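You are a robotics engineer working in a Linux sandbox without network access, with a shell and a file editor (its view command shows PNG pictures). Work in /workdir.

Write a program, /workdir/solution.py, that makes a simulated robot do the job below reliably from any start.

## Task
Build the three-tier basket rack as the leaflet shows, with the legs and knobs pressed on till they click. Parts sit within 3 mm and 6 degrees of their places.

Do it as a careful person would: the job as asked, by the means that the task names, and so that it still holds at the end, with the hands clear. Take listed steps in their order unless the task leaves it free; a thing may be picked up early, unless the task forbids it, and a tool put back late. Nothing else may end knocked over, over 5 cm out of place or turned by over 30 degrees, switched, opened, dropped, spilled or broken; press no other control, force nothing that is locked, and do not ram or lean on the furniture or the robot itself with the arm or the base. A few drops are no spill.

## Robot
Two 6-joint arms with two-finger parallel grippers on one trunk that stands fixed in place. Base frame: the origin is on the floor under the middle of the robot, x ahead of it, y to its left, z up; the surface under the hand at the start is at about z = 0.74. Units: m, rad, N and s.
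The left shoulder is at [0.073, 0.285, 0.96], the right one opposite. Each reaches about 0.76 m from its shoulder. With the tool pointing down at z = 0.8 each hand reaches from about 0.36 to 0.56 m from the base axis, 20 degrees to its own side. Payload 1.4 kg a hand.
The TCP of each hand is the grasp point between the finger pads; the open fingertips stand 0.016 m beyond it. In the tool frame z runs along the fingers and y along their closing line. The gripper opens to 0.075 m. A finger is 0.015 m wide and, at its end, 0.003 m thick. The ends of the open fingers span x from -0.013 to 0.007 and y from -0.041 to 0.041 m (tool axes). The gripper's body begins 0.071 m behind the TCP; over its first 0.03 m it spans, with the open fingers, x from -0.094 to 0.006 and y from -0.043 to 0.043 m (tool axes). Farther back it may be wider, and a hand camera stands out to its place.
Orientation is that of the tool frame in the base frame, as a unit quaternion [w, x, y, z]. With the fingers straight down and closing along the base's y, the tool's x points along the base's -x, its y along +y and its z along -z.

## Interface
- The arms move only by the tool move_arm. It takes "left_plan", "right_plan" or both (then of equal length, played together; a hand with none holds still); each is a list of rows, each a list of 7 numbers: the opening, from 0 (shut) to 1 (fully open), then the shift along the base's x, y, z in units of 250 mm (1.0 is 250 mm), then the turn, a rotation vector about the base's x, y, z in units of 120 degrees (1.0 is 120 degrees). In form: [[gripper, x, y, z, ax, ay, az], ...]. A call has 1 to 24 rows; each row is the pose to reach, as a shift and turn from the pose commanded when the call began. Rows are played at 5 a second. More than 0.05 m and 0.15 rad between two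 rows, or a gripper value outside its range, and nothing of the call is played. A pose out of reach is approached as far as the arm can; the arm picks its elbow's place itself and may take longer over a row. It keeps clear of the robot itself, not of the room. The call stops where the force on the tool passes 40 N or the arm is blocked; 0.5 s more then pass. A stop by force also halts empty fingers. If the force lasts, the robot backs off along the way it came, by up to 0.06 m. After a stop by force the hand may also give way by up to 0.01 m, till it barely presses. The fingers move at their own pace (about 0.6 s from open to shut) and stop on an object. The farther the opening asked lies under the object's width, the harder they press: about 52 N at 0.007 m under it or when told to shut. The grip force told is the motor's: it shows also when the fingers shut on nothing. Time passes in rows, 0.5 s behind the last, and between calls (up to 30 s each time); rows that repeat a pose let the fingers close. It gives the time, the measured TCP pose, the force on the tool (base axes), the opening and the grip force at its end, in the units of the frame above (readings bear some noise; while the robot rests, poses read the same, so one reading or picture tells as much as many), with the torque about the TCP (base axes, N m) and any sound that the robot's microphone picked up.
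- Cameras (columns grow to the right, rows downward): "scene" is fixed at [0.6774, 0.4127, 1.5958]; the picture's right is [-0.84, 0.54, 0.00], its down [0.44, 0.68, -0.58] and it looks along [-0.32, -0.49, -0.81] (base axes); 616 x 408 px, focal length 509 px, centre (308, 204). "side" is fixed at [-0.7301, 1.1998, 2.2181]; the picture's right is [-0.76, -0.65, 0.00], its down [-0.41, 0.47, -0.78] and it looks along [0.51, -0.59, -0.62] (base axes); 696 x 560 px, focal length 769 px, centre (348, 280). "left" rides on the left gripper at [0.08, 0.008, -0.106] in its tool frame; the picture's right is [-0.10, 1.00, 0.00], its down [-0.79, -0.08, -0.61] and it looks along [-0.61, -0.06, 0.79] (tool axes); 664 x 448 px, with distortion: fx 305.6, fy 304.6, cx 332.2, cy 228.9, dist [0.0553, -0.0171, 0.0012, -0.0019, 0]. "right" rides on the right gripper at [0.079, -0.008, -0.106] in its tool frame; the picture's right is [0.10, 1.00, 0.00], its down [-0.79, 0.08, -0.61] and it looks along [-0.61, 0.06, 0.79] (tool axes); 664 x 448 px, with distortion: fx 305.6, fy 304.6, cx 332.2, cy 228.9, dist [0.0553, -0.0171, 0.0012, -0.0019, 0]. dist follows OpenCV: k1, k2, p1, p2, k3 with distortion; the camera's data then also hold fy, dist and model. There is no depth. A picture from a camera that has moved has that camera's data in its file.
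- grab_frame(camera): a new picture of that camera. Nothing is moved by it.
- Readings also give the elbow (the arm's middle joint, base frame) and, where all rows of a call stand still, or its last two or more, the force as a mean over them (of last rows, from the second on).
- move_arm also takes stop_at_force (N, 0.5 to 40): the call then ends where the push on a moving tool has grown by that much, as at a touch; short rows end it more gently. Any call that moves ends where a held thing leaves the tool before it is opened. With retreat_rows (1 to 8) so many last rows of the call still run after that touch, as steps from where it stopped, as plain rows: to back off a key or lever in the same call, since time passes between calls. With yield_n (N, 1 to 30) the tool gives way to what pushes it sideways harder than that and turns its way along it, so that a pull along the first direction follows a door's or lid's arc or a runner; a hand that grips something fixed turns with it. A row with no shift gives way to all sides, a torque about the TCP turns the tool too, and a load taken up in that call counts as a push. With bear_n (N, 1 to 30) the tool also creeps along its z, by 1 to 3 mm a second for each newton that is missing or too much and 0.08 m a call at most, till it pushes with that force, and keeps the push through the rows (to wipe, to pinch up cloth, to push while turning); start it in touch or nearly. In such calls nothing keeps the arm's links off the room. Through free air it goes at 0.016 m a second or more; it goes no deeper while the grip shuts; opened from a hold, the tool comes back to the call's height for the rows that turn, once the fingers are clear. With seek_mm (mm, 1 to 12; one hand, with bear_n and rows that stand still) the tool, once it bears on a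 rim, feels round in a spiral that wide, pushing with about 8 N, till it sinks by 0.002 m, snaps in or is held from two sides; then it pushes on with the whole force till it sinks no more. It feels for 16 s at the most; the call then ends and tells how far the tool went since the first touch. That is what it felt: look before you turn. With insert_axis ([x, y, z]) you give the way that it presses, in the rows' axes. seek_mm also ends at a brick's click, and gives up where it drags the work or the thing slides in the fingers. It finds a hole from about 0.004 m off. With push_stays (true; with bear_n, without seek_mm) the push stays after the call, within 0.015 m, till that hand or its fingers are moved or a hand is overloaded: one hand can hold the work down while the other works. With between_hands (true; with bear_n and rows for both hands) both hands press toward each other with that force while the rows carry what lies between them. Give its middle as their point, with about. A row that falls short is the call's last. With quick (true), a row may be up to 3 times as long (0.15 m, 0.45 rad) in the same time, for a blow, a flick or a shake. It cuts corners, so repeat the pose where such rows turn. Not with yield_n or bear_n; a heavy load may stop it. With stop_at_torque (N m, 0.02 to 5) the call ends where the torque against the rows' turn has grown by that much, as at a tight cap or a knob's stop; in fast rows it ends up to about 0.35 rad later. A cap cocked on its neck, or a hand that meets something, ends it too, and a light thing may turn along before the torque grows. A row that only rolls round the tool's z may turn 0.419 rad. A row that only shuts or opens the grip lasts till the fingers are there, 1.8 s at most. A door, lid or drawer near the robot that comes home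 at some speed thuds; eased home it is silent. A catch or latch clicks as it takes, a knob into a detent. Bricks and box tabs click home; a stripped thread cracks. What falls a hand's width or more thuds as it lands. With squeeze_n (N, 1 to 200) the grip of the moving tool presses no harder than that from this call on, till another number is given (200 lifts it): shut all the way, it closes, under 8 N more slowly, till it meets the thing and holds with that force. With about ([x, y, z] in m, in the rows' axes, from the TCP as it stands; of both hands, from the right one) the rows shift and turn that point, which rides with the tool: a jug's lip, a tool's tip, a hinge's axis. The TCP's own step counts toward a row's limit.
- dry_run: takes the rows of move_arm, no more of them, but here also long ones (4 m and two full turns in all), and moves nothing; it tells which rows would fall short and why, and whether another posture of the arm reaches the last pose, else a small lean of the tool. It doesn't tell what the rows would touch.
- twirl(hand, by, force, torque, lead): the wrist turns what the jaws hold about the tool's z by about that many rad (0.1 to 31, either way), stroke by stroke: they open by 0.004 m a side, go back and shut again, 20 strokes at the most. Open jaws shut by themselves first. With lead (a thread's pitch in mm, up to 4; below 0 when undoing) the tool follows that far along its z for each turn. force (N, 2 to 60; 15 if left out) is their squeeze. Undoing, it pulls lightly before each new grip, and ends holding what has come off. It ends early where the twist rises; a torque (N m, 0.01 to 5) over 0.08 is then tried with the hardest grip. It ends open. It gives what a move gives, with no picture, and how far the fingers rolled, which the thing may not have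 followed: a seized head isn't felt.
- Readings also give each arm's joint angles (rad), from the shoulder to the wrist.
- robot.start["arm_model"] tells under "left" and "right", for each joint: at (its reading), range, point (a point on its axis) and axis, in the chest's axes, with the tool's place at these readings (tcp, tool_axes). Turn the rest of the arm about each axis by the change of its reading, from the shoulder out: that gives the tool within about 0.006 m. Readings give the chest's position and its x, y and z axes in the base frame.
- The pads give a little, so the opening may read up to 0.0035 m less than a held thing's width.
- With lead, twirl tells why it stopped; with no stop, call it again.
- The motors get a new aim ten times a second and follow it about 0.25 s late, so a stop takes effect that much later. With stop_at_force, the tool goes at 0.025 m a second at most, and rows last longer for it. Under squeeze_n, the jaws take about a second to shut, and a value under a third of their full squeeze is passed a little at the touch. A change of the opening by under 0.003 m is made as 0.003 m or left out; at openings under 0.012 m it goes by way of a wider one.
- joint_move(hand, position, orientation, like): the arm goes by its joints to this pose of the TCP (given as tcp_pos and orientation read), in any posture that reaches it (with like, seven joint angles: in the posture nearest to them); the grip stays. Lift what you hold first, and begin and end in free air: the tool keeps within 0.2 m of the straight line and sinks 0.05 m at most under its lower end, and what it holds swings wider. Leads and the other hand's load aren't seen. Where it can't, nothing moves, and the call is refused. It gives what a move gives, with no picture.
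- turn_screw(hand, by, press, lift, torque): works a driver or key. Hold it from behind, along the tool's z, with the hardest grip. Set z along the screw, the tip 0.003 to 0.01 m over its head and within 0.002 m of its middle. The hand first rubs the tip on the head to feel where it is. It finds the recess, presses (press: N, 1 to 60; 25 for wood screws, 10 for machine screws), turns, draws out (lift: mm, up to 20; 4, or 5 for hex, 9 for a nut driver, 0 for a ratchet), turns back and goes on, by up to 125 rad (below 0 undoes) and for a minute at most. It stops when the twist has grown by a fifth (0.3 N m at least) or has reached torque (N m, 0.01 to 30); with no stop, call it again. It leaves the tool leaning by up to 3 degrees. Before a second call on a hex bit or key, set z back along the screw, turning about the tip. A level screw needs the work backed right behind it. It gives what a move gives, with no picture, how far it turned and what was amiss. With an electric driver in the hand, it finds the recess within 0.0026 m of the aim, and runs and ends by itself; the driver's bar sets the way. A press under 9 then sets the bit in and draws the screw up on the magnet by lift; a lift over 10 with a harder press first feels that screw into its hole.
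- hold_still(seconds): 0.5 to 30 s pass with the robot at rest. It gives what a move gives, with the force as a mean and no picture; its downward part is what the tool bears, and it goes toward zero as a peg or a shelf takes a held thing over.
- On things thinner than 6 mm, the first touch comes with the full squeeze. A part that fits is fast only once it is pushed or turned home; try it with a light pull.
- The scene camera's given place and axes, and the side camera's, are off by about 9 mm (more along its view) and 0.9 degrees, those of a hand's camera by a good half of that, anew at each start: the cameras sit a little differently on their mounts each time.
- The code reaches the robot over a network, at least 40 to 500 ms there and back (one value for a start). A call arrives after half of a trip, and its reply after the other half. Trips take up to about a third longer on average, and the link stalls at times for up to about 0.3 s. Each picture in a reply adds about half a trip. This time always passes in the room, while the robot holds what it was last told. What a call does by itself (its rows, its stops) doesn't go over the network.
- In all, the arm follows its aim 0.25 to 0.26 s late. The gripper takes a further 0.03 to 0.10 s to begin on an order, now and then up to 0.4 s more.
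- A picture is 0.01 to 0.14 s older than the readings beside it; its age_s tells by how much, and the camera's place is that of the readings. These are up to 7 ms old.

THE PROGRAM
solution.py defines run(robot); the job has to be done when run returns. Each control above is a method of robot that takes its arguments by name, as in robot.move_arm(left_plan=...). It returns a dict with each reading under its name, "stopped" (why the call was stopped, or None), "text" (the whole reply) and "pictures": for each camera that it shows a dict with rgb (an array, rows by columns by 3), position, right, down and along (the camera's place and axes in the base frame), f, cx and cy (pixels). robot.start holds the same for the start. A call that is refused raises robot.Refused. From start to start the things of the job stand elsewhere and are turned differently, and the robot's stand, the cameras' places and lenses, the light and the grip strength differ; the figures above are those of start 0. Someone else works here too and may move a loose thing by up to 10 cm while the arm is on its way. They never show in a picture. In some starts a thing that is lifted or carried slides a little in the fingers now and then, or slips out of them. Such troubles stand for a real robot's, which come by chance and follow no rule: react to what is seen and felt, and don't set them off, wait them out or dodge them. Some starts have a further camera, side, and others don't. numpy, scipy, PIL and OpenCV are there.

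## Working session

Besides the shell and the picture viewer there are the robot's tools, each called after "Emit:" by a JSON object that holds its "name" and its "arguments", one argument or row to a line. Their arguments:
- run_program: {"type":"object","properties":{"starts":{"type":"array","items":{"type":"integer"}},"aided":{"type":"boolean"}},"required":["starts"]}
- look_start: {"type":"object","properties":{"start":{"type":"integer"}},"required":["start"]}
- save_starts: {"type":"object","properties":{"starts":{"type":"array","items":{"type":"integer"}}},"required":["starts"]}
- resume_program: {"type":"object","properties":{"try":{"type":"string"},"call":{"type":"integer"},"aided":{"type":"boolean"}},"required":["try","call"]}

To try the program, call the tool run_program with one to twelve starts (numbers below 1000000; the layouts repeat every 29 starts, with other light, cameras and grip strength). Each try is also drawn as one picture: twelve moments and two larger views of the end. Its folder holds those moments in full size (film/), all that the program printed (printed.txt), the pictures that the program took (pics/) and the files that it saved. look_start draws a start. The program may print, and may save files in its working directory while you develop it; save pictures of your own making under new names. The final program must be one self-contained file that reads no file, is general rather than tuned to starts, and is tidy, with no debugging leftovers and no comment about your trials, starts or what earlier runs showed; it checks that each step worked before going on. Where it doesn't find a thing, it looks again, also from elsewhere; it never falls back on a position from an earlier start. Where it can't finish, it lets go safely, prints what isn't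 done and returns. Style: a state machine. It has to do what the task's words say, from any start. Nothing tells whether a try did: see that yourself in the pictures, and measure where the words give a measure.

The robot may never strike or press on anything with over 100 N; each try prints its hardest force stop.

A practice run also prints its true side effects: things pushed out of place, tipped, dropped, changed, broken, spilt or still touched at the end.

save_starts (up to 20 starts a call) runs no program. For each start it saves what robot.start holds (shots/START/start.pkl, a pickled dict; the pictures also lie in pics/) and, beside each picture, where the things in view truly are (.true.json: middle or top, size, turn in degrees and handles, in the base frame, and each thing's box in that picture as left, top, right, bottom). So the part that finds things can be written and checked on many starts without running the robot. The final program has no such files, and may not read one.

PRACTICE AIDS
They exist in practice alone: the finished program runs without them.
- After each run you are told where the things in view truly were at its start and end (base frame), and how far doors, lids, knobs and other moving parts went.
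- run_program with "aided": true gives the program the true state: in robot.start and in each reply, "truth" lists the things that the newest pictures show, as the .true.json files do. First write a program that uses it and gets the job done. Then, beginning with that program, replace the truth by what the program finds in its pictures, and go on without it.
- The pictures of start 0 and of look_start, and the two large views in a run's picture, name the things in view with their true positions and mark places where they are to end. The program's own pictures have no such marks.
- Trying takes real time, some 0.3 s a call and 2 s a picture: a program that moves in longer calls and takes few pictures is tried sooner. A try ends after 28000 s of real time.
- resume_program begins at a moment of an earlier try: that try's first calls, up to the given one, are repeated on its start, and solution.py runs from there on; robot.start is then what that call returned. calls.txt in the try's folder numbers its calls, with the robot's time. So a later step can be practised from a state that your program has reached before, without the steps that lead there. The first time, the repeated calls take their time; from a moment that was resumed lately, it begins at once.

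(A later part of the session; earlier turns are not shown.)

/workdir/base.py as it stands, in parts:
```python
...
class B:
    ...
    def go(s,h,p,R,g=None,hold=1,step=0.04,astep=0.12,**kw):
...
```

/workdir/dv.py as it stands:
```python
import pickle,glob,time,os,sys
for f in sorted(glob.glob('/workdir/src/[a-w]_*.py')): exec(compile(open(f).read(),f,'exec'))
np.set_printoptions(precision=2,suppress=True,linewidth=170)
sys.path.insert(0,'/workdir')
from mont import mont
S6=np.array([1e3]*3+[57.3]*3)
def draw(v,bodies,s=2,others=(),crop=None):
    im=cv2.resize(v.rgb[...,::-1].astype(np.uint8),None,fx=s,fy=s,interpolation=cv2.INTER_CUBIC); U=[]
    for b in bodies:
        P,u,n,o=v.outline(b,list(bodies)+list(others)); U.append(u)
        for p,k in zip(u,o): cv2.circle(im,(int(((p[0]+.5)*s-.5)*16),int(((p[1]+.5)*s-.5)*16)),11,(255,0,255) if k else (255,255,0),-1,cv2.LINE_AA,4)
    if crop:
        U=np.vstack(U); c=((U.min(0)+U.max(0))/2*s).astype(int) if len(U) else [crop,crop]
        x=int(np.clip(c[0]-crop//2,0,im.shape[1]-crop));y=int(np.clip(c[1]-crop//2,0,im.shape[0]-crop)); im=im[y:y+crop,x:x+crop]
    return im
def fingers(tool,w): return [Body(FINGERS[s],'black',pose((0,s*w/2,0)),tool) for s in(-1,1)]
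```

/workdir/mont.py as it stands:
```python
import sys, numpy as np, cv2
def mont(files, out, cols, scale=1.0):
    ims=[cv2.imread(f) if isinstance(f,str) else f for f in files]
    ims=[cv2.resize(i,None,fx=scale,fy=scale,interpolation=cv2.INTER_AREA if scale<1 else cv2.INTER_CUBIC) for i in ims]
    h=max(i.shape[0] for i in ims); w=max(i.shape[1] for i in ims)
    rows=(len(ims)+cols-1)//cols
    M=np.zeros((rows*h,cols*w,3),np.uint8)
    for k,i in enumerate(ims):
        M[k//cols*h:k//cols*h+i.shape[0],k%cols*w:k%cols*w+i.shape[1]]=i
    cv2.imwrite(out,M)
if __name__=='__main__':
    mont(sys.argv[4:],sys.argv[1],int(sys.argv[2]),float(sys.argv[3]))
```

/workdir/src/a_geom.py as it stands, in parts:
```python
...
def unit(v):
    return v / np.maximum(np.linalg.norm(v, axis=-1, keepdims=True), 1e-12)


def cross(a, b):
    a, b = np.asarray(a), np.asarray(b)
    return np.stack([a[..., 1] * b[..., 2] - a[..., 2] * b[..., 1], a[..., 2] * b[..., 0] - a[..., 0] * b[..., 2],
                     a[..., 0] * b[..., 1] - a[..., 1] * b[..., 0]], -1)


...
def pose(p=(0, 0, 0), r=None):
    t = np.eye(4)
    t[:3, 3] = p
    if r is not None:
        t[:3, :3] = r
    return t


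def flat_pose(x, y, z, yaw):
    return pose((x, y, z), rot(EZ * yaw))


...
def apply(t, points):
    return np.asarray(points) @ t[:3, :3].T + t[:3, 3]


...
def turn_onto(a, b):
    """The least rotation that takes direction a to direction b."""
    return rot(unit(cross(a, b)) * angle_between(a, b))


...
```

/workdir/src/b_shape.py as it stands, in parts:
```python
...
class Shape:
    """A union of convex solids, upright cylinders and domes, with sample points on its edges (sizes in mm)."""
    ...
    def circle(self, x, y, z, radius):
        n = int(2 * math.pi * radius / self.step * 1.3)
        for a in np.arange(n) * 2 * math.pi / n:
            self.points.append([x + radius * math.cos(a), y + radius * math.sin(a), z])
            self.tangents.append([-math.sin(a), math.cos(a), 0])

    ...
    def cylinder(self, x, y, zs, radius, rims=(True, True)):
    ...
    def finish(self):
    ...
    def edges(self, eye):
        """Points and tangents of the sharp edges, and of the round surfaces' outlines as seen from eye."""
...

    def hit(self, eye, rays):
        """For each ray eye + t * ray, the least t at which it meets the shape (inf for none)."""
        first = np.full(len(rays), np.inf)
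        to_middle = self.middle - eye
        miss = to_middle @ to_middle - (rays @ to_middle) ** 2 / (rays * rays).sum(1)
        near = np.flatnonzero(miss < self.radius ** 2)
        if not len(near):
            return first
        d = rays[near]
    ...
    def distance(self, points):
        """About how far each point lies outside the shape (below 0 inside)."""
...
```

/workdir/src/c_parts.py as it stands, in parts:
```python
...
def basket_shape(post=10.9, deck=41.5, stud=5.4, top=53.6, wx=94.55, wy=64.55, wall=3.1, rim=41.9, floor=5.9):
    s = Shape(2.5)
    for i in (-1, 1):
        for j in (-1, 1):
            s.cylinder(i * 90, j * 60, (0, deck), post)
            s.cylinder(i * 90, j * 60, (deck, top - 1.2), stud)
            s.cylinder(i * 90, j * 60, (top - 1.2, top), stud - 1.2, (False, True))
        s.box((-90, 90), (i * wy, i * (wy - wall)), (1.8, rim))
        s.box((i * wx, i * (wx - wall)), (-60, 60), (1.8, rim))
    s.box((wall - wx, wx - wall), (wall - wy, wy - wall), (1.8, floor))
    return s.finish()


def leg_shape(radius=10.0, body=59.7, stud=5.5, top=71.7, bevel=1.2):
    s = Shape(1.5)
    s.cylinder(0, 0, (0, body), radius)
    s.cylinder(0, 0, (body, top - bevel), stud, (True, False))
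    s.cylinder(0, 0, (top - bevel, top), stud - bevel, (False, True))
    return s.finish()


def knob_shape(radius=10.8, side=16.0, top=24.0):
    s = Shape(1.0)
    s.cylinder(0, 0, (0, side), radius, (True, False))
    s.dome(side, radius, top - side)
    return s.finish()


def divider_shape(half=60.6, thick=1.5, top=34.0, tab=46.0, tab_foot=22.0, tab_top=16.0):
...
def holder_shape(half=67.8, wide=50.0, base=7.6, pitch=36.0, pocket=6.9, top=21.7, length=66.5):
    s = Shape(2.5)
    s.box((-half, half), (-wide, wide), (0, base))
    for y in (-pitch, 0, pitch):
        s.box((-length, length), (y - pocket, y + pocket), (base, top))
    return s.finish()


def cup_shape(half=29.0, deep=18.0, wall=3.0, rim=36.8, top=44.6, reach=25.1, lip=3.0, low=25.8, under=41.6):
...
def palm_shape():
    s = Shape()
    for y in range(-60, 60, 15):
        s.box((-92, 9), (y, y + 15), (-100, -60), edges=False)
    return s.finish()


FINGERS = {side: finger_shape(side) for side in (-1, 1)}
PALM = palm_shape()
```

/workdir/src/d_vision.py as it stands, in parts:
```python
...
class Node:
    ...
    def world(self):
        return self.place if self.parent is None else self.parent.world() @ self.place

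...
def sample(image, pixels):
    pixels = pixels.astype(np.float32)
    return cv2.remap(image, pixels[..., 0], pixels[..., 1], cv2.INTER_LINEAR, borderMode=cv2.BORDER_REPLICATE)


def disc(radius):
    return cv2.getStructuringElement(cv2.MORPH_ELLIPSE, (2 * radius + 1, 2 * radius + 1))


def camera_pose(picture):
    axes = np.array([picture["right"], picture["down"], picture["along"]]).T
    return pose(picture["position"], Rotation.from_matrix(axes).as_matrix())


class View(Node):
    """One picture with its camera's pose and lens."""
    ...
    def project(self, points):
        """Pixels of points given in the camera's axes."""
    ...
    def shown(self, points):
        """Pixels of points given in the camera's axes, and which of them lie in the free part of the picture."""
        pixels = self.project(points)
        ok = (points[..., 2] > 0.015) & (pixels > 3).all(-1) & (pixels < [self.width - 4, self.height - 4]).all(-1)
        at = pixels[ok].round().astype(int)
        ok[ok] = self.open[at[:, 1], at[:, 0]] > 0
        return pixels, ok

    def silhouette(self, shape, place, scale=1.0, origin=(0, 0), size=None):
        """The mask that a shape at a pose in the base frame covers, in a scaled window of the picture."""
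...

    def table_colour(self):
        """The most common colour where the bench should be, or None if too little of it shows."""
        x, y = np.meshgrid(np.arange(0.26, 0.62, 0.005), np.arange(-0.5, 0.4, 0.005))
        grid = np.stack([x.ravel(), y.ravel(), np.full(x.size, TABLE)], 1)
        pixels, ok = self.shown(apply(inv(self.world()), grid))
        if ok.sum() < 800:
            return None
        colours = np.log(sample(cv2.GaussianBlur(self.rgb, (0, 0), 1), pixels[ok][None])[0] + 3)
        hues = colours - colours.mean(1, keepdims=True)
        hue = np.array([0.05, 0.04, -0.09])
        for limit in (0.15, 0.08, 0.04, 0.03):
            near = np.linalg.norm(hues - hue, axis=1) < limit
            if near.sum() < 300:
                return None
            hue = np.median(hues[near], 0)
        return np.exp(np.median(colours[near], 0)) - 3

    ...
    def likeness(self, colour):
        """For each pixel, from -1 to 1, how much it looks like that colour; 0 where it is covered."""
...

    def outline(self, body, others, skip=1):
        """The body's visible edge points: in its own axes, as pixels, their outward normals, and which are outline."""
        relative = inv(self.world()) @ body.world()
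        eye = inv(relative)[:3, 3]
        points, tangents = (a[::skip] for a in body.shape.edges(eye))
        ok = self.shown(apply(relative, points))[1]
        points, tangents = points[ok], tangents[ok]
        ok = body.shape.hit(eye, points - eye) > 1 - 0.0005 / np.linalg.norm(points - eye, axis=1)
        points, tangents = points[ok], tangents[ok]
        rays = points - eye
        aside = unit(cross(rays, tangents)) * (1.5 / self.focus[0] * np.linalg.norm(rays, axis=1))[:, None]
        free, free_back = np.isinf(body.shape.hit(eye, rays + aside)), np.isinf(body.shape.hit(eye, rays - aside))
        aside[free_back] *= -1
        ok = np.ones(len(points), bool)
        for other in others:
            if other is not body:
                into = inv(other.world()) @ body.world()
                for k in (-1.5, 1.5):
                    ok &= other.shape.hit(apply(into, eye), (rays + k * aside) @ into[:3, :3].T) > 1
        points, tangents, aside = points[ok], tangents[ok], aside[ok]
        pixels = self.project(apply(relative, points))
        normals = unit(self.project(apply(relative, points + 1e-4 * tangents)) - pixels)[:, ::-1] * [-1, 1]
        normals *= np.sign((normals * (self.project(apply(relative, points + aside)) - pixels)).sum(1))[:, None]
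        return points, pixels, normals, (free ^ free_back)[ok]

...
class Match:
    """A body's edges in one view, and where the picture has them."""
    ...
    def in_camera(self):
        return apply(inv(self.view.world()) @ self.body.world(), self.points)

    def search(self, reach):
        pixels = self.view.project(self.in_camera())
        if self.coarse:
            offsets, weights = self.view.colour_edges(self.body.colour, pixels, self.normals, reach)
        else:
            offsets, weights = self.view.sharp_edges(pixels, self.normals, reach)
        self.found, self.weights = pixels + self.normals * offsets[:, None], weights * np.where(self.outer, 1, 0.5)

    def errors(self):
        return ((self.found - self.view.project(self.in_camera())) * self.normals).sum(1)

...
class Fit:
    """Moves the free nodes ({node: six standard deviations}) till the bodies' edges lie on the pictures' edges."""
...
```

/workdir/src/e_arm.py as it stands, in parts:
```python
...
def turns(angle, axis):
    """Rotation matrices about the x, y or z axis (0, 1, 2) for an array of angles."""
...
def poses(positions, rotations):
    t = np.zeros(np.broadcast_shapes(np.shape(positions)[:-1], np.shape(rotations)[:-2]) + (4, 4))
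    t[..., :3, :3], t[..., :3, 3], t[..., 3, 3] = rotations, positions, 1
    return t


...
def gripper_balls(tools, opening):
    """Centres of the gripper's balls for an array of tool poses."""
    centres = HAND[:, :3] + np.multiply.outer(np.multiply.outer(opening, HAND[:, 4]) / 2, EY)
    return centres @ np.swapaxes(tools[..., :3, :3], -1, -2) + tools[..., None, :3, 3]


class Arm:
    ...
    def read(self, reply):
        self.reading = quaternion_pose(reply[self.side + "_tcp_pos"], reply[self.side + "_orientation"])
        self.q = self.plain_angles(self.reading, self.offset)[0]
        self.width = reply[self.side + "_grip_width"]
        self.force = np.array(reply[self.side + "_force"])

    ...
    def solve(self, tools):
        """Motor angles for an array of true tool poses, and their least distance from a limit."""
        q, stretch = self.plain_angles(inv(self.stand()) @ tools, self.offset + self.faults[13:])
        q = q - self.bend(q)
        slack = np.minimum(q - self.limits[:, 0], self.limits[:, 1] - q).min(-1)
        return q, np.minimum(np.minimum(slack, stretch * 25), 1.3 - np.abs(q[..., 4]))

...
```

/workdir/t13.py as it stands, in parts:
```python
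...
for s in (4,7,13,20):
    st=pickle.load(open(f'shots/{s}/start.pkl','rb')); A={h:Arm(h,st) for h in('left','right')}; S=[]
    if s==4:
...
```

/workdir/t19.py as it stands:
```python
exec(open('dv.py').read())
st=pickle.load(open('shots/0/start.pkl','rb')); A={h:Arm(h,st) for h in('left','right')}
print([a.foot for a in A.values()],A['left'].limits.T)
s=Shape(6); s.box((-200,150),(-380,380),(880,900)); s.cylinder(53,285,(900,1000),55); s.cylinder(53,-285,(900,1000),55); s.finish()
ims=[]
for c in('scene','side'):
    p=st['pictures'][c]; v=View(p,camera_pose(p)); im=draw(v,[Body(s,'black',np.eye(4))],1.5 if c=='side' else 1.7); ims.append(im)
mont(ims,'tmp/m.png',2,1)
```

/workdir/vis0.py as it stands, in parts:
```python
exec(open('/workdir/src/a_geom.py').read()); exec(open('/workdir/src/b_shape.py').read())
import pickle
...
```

View /workdir/tmp/m.png

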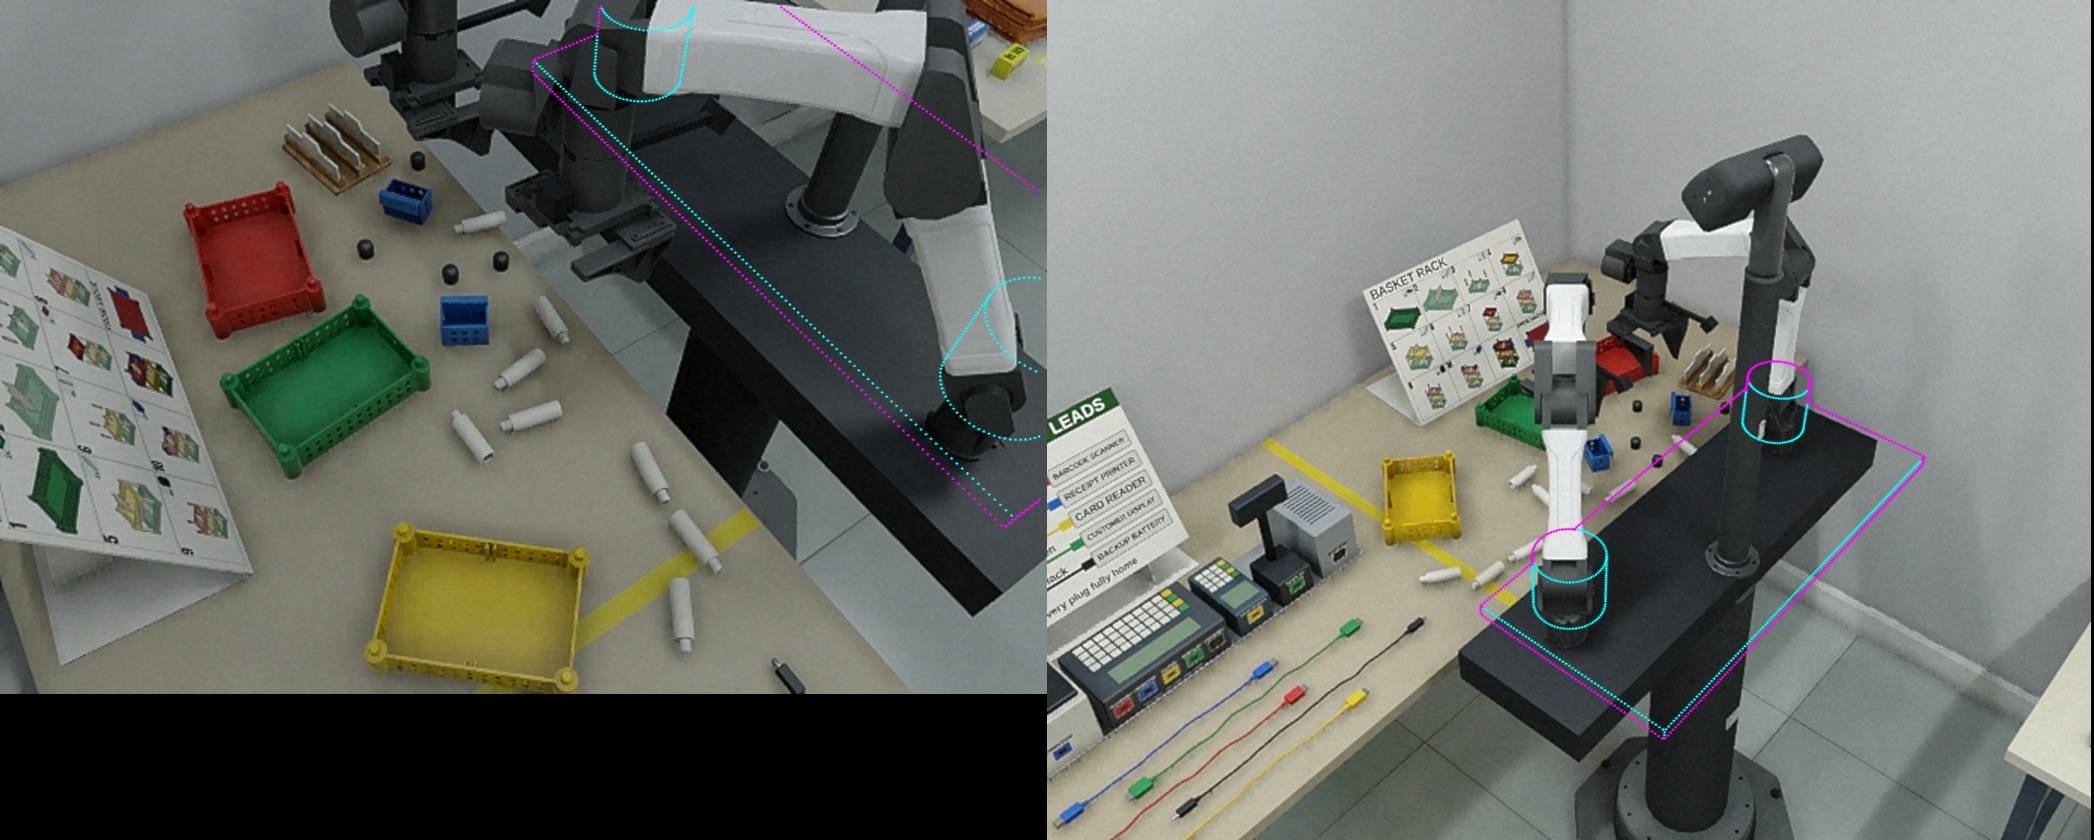

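```bash
cd /workdir && cat >> t19.py <<'E'
Vs={c:View(st['pictures'][c],camera_pose(st['pictures'][c])) for c in('scene','side')}
def tri(a,b):
    M=np.zeros((3,3));r=np.zeros(3)
    for v,u in((Vs['scene'],np.array(a)/1.7),(Vs['side'],(np.array(b)-[1047,0])/1.5)):
        d=unit(v.ray(u));P=np.eye(3)-np.outer(d,d);M+=P;r+=P@v.place[:3,3]
    return np.linalg.solve(M,r)*1e3
print(tri((975,615),(1460,670)),tri((990,585),(1460,648)),tri((825,212),(1732,558)),tri((975,425),(1566,628)))
for u in((1580,735),(1877,438)):
    v=Vs['side'];d=v.ray((np.array(u)-[1047,0])/1.5);print((v.place[:3,3]+d*(.85-v.place[2,3])/d[2])*1e3)
E
python3 t19.py
```

```text
[array([0.06, 0.3 , 0.96]), array([ 0.06, -0.3 ,  0.96])] [[-3.02 -1.54 -0.21 -1.3  -1.54 -2.06]
 [ 2.58  2.06  2.81  1.78  1.54  2.06]]
[165.07 419.34 770.67] [164.09 411.21 819.99] [-47.11 -19.78 821.98] [ 54.77 289.55 839.85]
[-94.86 433.03 850.  ]
[ -89.5  -430.37  850.  ]
```

```bash
cd /workdir && python3 - <<'E'
s=open('src/c_parts.py').read()
s=s.replace('''        s.box((i * wx, i * (wx - wall)), (-60, 60), (1.8, rim))
''','''        s.box((i * wx, i * (wx - wall)), (-60, 60), (1.8, rim))
        s.box((-5, 5), (i * 56, i * 62), (floor, 39), edges=False)
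''')
s=s.replace('''FINGERS = {side''','''def trunk_shape():
    s = Shape(50)
    s.box((-130, 170), (-440, 440), (760, 835), edges=False)
    s.cylinder(-50, 0, (830, 1600), 55)
    for side in (-1, 1):
        s.cylinder(60, side * 300, (830, 1000), 55)
    return s.finish()


FINGERS = {side''')
s=s.replace("PALM = palm_shape()\n","PALM = palm_shape()\nTRUNK = trunk_shape()\n")
open('src/c_parts.py','w').write(s)
E
cat > src/f_kinds.py <<'E'


# ---------------------------------------------------------------- what can be done with each kind of part

class Grasp:
    """A pinch: the tool's pose in the part's axes, the width between the pads, and how much it is disliked."""

    def __init__(self, tool, width, cost):
        self.tool, self.width, self.cost = tool, width, cost
        self.opening = min(width + 16 * MM, OPEN)


class Kind:
    """A kind of part. It looks the same after `fold` turns about its z; `downs` are the sides that it can rest on;
    `pinches` are (point, closing direction, width, cost) in mm, the point being where the pads' middles go."""

    def __init__(self, name, shape, fold, downs, pinches=(), depths=(3,)):
        self.name, self.shape, self.fold = name, shape, fold
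        self.spins = poses(np.zeros(3), turns(np.arange(fold) * 2 * math.pi / fold, 2))
        self.rests = []
        for down in downs:
            axes = turn_onto(unit(np.array(down, float) + [1e-9, 0, 0]), -EZ)
            corners = shape.corners @ axes.T
            self.rests.append(pose(-(axes @ shape.middle) * [1, 1, 0] - corners[:, 2].min() * EZ, axes))
        self.skin = self.thinned(shape.edges(np.array([1.0, 0.5, 0.2]))[0], shape.radius / 9)
        self.grasps = [grasp for pinch in pinches for grasp in self.around(*pinch, depths)]
        self.tools = np.array([grasp.tool for grasp in self.grasps]).reshape(-1, 4, 4)
        self.costs = np.array([grasp.cost for grasp in self.grasps])

    @staticmethod
    def thinned(points, spacing):
        return points[np.unique((points / spacing).round(), axis=0, return_index=True)[1]]

    def around(self, point, closing, width, cost, depths):
        """The grasps of one pinch from all the directions in which the open hand is clear of the part."""
        grasps = []
        for flip in (1,) if self.fold > 2 else (1, -1):
            y = flip * np.array(closing, float)
            for angle in np.arange(0, 360, 10) * DEG:
                z = rot(y * angle) @ -EZ if abs(y[2]) < 0.5 else rot(y * angle) @ EX
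                axes = np.stack([cross(y, z), y, z], 1)
                for depth in depths:
                    tool = pose((point - axes @ [-2.0, 0, depth]) * MM, axes)
                    grasp = Grasp(tool, width * MM, cost + 0.03 * max(depth, 0))
                    tools = np.array([tool, tool @ pose(-0.012 * EZ), tool, tool])
                    openings = [grasp.opening, grasp.opening, grasp.width + 8 * MM, grasp.width + 3 * MM]
                    balls = gripper_balls(tools, np.array(openings))
                    room = self.shape.distance(balls.reshape(-1, 3)).reshape(4, -1) - HAND[:, 3]
                    if room[:3].min() > 2.5 * MM and room[3].min() > 0.5 * MM and room[0, HAND[:, 2] < -0.025].min() > 6 * MM:
                        grasps.append(grasp)
        return grasps

    def nearest_spin(self, place, like):
        """The pose that looks the same as place and is turned least from like."""
        options = place @ self.spins
        return options[(options[:, :3, :3] * like[:3, :3]).sum((1, 2)).argmax()]


BASKET = Kind("basket", basket_shape(), 2, [-EZ, EZ],
              [((93, y, 30), EX, 3, 0.2 + abs(y) / 60) for y in (-30, 0, 30)]
              + [((x, 63, 30), EY, 3, abs(x) / 100) for x in (-58, -32, 32, 58)])
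DIVIDER = Kind("divider", divider_shape(), 2, [EY],
               [((0, 0, 34), EY, 3, 0), ((0, 0, 12), EY, 3, 0.5), ((0, 0, 23), EZ, 46, 1)]
               + [((42, 0, 17), EZ, 34, 1), ((42, 0, 20), EY, 3, 1)], (3, 10.5))
LEG = Kind("leg", leg_shape(), 36, [EX, -EZ], [((0, 0, z), EY, 20, 0.1 * (z < 15)) for z in (11, 19, 30, 41, 50)], (0, 6.5))
KNOB = Kind("knob", knob_shape(), 36, [-EZ, EX, EZ], [((0, 0, z), EY, 21.6, 0) for z in (6, 10, 13)], (2, 6.5))
CUP = Kind("cup", cup_shape(), 1, [-EZ, EX, -EX, -EY, (0, 26, -7), (0, -8, 33)],
           [((0, -2, 25), EX, 58, 0), ((0, -16.5, 26), EY, 3, 0.1), ((0, -2, 11), EX, 58, 0.3), ((0, 0, 12), EY, 36, 0.3)])
HOLDER = Kind("holder", holder_shape(), 2, [-EZ])
KIT = [(BASKET, "green", 1), (BASKET, "yellow", 1), (BASKET, "red", 1), (HOLDER, "wood", 1), (CUP, "blue", 2),
       (DIVIDER, "white", 3), (LEG, "white", 8), (KNOB, "black", 4)]


class Part(Body):
    """A thing of the kit that has been found."""

    def __init__(self, kind, colour, place, parent=None):
        super().__init__(kind.shape, colour, place, parent)
        self.kind = kind
        self.built = False
        self.score = 0.0

    def middle(self):
        return apply(self.world(), self.shape.middle)
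E
cat > t20.py <<'E'
import time;t=time.time()
exec(open('dv.py').read())
print(time.time()-t)
for k in(BASKET,DIVIDER,LEG,KNOB,CUP): print(k.name,len(k.grasps),len(k.skin),[r[:3,3]*1e3 for r in k.rests])
E
python3 t20.py
```

```text
0.5976338386535645
basket 76 192 [array([-0.,  0.,  0.]), array([-0. ,  0. , 53.6])]
divider 591 44 [array([ -0. , -23. ,   1.5])]
leg 357 78 [array([-35.85,   0.  ,  10.  ]), array([-0.,  0.,  0.])]
knob 198 82 [array([-0.,  0.,  0.]), array([-11.94,   0.  ,  10.8 ]), array([-0.  ,  0.  , 23.88])]
cup 154 166 [array([-0.  , -3.55,  0.  ]), array([-22.3 ,  -3.55,  29.  ]), array([22.3 , -3.55, 29.  ]), array([-0. , 22.3, 18. ]), array([ -0.  , -22.46,  17.53]), array([-0. ,  8.7, 40. ])]
```

```bash
cd /workdir && python3 - <<'E'
s=open('src/d_vision.py').read()
s=s.replace('''    def table_colour(self):''','''    def cover_balls(self, centres, radii):
        for centre, radius in zip(apply(inv(self.world()), centres), radii):
            if centre[2] > radius:
                size = radius * self.focus[0] * np.linalg.norm(centre) / centre[2] ** 2
                cv2.circle(self.open, tuple(int(u) for u in self.project(centre)), int(size) + 2, 0, -1)

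    def point_at(self, pixel, z):
        """Where a pixel's ray meets the level z, or None."""
        eye, ray = self.world()[:3, 3], self.ray(np.asarray(pixel, float))
        return eye + ray * (z - eye[2]) / ray[2] if ray[2] * (z - eye[2]) > 1e-3 else None

    def table_colour(self):''')
open('src/d_vision.py','w').write(s)
E
cat > src/g_find.py <<'E'


# ---------------------------------------------------------------- finding parts in a picture

BENCH_LOW, BENCH_HIGH = np.array([0.19, -0.70]), np.array([0.85, 0.62])


def loose(shift, turn, lift=0.2 * MM, lean=0.1 * DEG):
    """Standard deviations of a pose that is free mostly in the plane."""
    return np.array([shift, shift, lift, lean, lean, turn])


class Evidence:
    """How well one picture bears out a body at its pose."""

    def __init__(self, view, body, others):
        match = Match(view, body, others, False)
        self.shown = self.edges = self.fill = self.spill = self.score = 0.0
        if match.outer.sum() < 12:
            return
        relative = inv(view.world()) @ body.world()
        self.shown = len(match.points) / max(len(body.shape.in_sight(inv(relative)[:3, 3])[0]), 1)
        match.search(1.5)
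        self.edges = ((np.abs(match.errors()) < 1.0) & (match.weights > 0))[match.outer].mean()
        pixels, normals = view.project(match.in_camera())[match.outer], match.normals[match.outer]
        like = view.likeness(body.colour)
        self.fill = (sample(like, pixels[:, None] - normals[:, None] * [[2], [3.5], [5]]) > 0).any(1).mean()
        self.spill = (sample(like, pixels[:, None] + normals[:, None] * [[2.5], [4]]) > 0.3).all(1).mean()
        self.score = 0.6 * self.edges + 0.4 * self.fill - 0.5 * self.spill


def unexplained(view, colour, known):
    """The likeness to a colour, without what the known bodies account for or may hide."""
    like = view.likeness(colour)
    for body in known:
        mask = view.silhouette(body.shape, body.world())
        if body.colour == colour:
            like[cv2.dilate(mask, disc(3)) > 0] = 0
        else:
            like[(mask > 0) & (like < 0)] *= 0.3
    return like


def guesses(view, kind, like, blob, floor, rests):
    """Poses, with their scores, whose silhouettes cover the most of a blob and end where it ends."""
    rows, columns = np.nonzero(blob)
    centre = np.array([columns.mean(), rows.mean()])
    level = floor + (rests[0] @ np.append(kind.shape.middle, 1))[2]
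    point = view.point_at(centre, level)
    if point is None or (point[:2] < BENCH_LOW).any() or (point[:2] > BENCH_HIGH).any():
        return []
    seen = apply(inv(view.world()), point)
    reach = kind.shape.radius * view.focus[0] * np.linalg.norm(seen) / seen[2] ** 2
    scale = min(1.0, 28 / reach)
    half = int(reach * scale * 1.15) + 4
    margin = int(2 * half / scale)
    low = np.array([columns.min(), rows.min()]) - margin // 2 - int(half / scale * 0.6)
    size = ((np.array([columns.max(), rows.max()]) + margin // 2 + half / scale * 0.6 - low) * scale).astype(int)
    near = np.where(cv2.dilate(blob, disc(int(reach / 3) + 2)) > 0, like, np.minimum(like, 0))
    to_window = np.c_[np.eye(2) * scale, (0.5 - low) * scale - 0.5]
    window = cv2.warpAffine(cv2.blur(near, (round(1 / scale),) * 2), to_window, tuple(int(n) for n in size))
    found = []
    for rest in rests:
        span = 2 * math.pi / kind.fold if abs(rest[2, 2]) > 0.99 else 2 * math.pi
        for yaw in np.arange(0, span, 12 * DEG):
            place = flat_pose(point[0], point[1], floor, yaw) @ rest
            pivot = apply(place, kind.shape.middle)
            origin = view.project(apply(inv(view.world()), pivot)) - half / scale
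            mask = view.silhouette(kind.shape, place, scale, origin, (2 * half + 1,) * 2)
            if mask.sum() < 10 or len(rows) * scale ** 2 < 0.2 * mask.sum():
                continue
            rim = (cv2.dilate(mask, disc(3)) - cv2.dilate(mask, disc(1))).astype(np.float32)
            score = (cv2.matchTemplate(window, mask / np.float32(mask.sum()), cv2.TM_CCORR)
                     - 0.8 * cv2.matchTemplate(np.maximum(window, 0), rim / max(rim.sum(), 1), cv2.TM_CCORR))
            _, best, _, at = cv2.minMaxLoc(score)
            moved = view.point_at(low + (np.array(at) + half) / scale, pivot[2])
            if moved is not None:
                found.append((best, pose(moved - pivot) @ place))
    return found


def settle_on(view, part, others, reach, free=None):
    """Fit a part to a picture and say how well it agrees."""
    Fit([view], {part: loose(0.01, 0.2) if free is None else free}, [part], others, reach)
    return Evidence(view, part, others)


def find(view, kind, colour, known, floors=(TABLE,), rests=None, free=None, least=0.7):
    """The parts of a kind that a picture shows besides the known bodies, best first."""
    found = []
    like = unexplained(view, colour, known)
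    solid = cv2.morphologyEx((like > 0.3).astype(np.uint8), cv2.MORPH_CLOSE, disc(4 if kind is HOLDER else 1))
    count, labels, stats, _ = cv2.connectedComponentsWithStats(solid)
    blobs = [(labels == k).astype(np.uint8) for k in range(1, count) if stats[k, 4] > 40]
    while blobs:
        blob = blobs.pop()
        options = [g for floor in floors for g in guesses(view, kind, like, blob, floor, rests or kind.rests)]
        options.sort(key=lambda option: -option[0])
        tried, best = [], None
        for score, place in options:
            if score < max(0.2, options[0][0] - 0.25) or len(tried) == 4:
                break
            if any(abs(place[2, 3] - t[2, 3]) < MM and np.linalg.norm(gap(kind.nearest_spin(place, t), t)[3:]) < 0.45
                   for t in tried):
                continue
            tried.append(place)
            part = Part(kind, colour, place)
            seen = settle_on(view, part, known + found, 12 if kind.shape.radius > 0.04 else 7, free)
            part.score = seen.score - 0.1 * (1 - seen.shown) - 0.03 * (place[2, 2] < 0.99 and kind is not LEG)
            if seen.shown > 0.4 and part.score > (best.score if best else least):
                best = part
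        if best:
            found.append(best)
            taken = cv2.dilate(view.silhouette(kind.shape, best.place), disc(2)) > 0
            like[taken] = 0
            if (blob[taken] > 0).any() and blob[~taken].sum() > 0.25 * blob[taken].sum():
                blobs.append(blob * ~taken)
    return sorted(found, key=lambda part: -part.score)
E
python3 - <<'E'
s=open('/workdir/src/b_shape.py').read()
s=s.replace('''    def hit(self''','''    def in_sight(self, eye):
        """The edge points and tangents that the shape itself doesn't hide from eye."""
        points, tangents = self.edges(eye)
        ok = self.hit(eye, points - eye) > 1 - 0.0005 / np.linalg.norm(points - eye, axis=1)
        return points[ok], tangents[ok]

    def hit(self''')
open('/workdir/src/b_shape.py','w').write(s)
s=open('/workdir/src/d_vision.py').read()
s=s.replace('''        points, tangents = (a[::skip] for a in body.shape.edges(eye))
        ok = self.shown(apply(relative, points))[1]
        points, tangents = points[ok], tangents[ok]
        ok = body.shape.hit(eye, points - eye) > 1 - 0.0005 / np.linalg.norm(points - eye, axis=1)
''','''        points, tangents = body.shape.in_sight(eye)
        ok = self.shown(apply(relative, points))[1]
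''').replace("def outline(self, body, others, skip=1):","def outline(self, body, others):")
s=s.replace('''            if other is not body:
                into = inv(other.world()) @ body.world()
                for k''','''            if other is not body and self.may_hide(other, body):
                into = inv(other.world()) @ body.world()
                for k''')
s=s.replace('''    def outline(self''','''    def may_hide(self, body, behind):
        a, b = (apply(x.world(), x.shape.middle) - self.world()[:3, 3] for x in (body, behind))
        halves = [math.asin(min(x.shape.radius / math.sqrt(v @ v), 1)) for x, v in ((body, a), (behind, b))]
        return a @ b > math.cos(sum(halves)) * math.sqrt((a @ a) * (b @ b))

    def outline(self''')
open('/workdir/src/d_vision.py','w').write(s)
E
cat > t21.py <<'E'
exec(open('dv.py').read())
import json
ims=[]
for s in map(int,sys.argv[1:]):
    st=pickle.load(open(f'shots/{s}/start.pkl','rb')); A={h:Arm(h,st) for h in('left','right')}
    p=st['pictures']['scene']; v=View(p,camera_pose(p))
    for a in A.values():
        c,r=a.balls(a.q,a.width); v.cover_balls(c,r+.012)
    v.table=v.table_colour().astype(np.float32)
    known=[];t=time.time();out=[]
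    for kind,col,n in KIT:
        F=find(v,kind,col,known,free=loose(.01,.2,.01,.02) if kind.shape.radius>.05 else None,least=.5); out.append(f'{kind.name}:'+' '.join('%.2f'%f.score for f in F)); known+=F
    print(s,round(time.time()-t,1),out)
    im=draw(v,known,1.5)
    for k in known: cv2.putText(im,'%s%.2f'%(k.kind.name[0],k.score),tuple(int(u*1.5) for u in v.project(apply(inv(v.place),k.middle()))),0,.45,(0,255,255),1)
    ims.append(im)
mont(ims,'tmp/m.png',2,1)
E
python3 t21.py 0 1 2 3 4 5
```

```text
0 2.6 ['basket:0.90', 'basket:0.88', 'basket:0.92', 'holder:', 'cup:0.88 0.87', 'divider:0.70 0.53 0.51', 'leg:0.95 0.92 0.90 0.90 0.90 0.90 0.90 0.79 0.73 0.61 0.54 0.53 0.52 0.50', 'knob:0.94 0.73 0.72 0.72 0.69']
1 1.8 ['basket:0.93', 'basket:0.88', 'basket:0.96', 'holder:', 'cup:0.97 0.97', 'divider:', 'leg:0.95 0.94 0.89 0.85 0.80 0.75 0.74 0.73', 'knob:1.00 0.99 0.95 0.56 0.53']
2 2.2 ['basket:0.92', 'basket:0.78', 'basket:0.97', 'holder:0.79', 'cup:0.99 0.88', 'divider:', 'leg:0.98 0.97 0.94 0.91 0.91 0.88 0.87 0.85 0.62 0.60 0.53 0.50', 'knob:1.00 0.96 0.94 0.66']
3 2.5 ['basket:0.90', 'basket:0.88', 'basket:0.98', 'holder:0.93', 'cup:0.87 0.85', 'divider:0.57 0.52 0.52', 'leg:0.98 0.97 0.94 0.92 0.91 0.90 0.90 0.65 0.57', 'knob:']
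4 2.1 ['basket:0.88', 'basket:0.85', 'basket:0.97', 'holder:', 'cup:0.93 0.90', 'divider:', 'leg:0.98 0.97 0.96 0.96 0.94 0.93 0.88 0.84 0.72 0.63 0.56', 'knob:0.97 0.83 0.81 0.79']
5 2.1 ['basket:0.94', 'basket:0.80', 'basket:0.96', 'holder:', 'cup:0.96 0.93', 'divider:', 'leg:0.96 0.95 0.93 0.91 0.91 0.90 0.87 0.86 0.76 0.52', 'knob:1.00 1.00 0.97 0.96 0.66 0.53']
```

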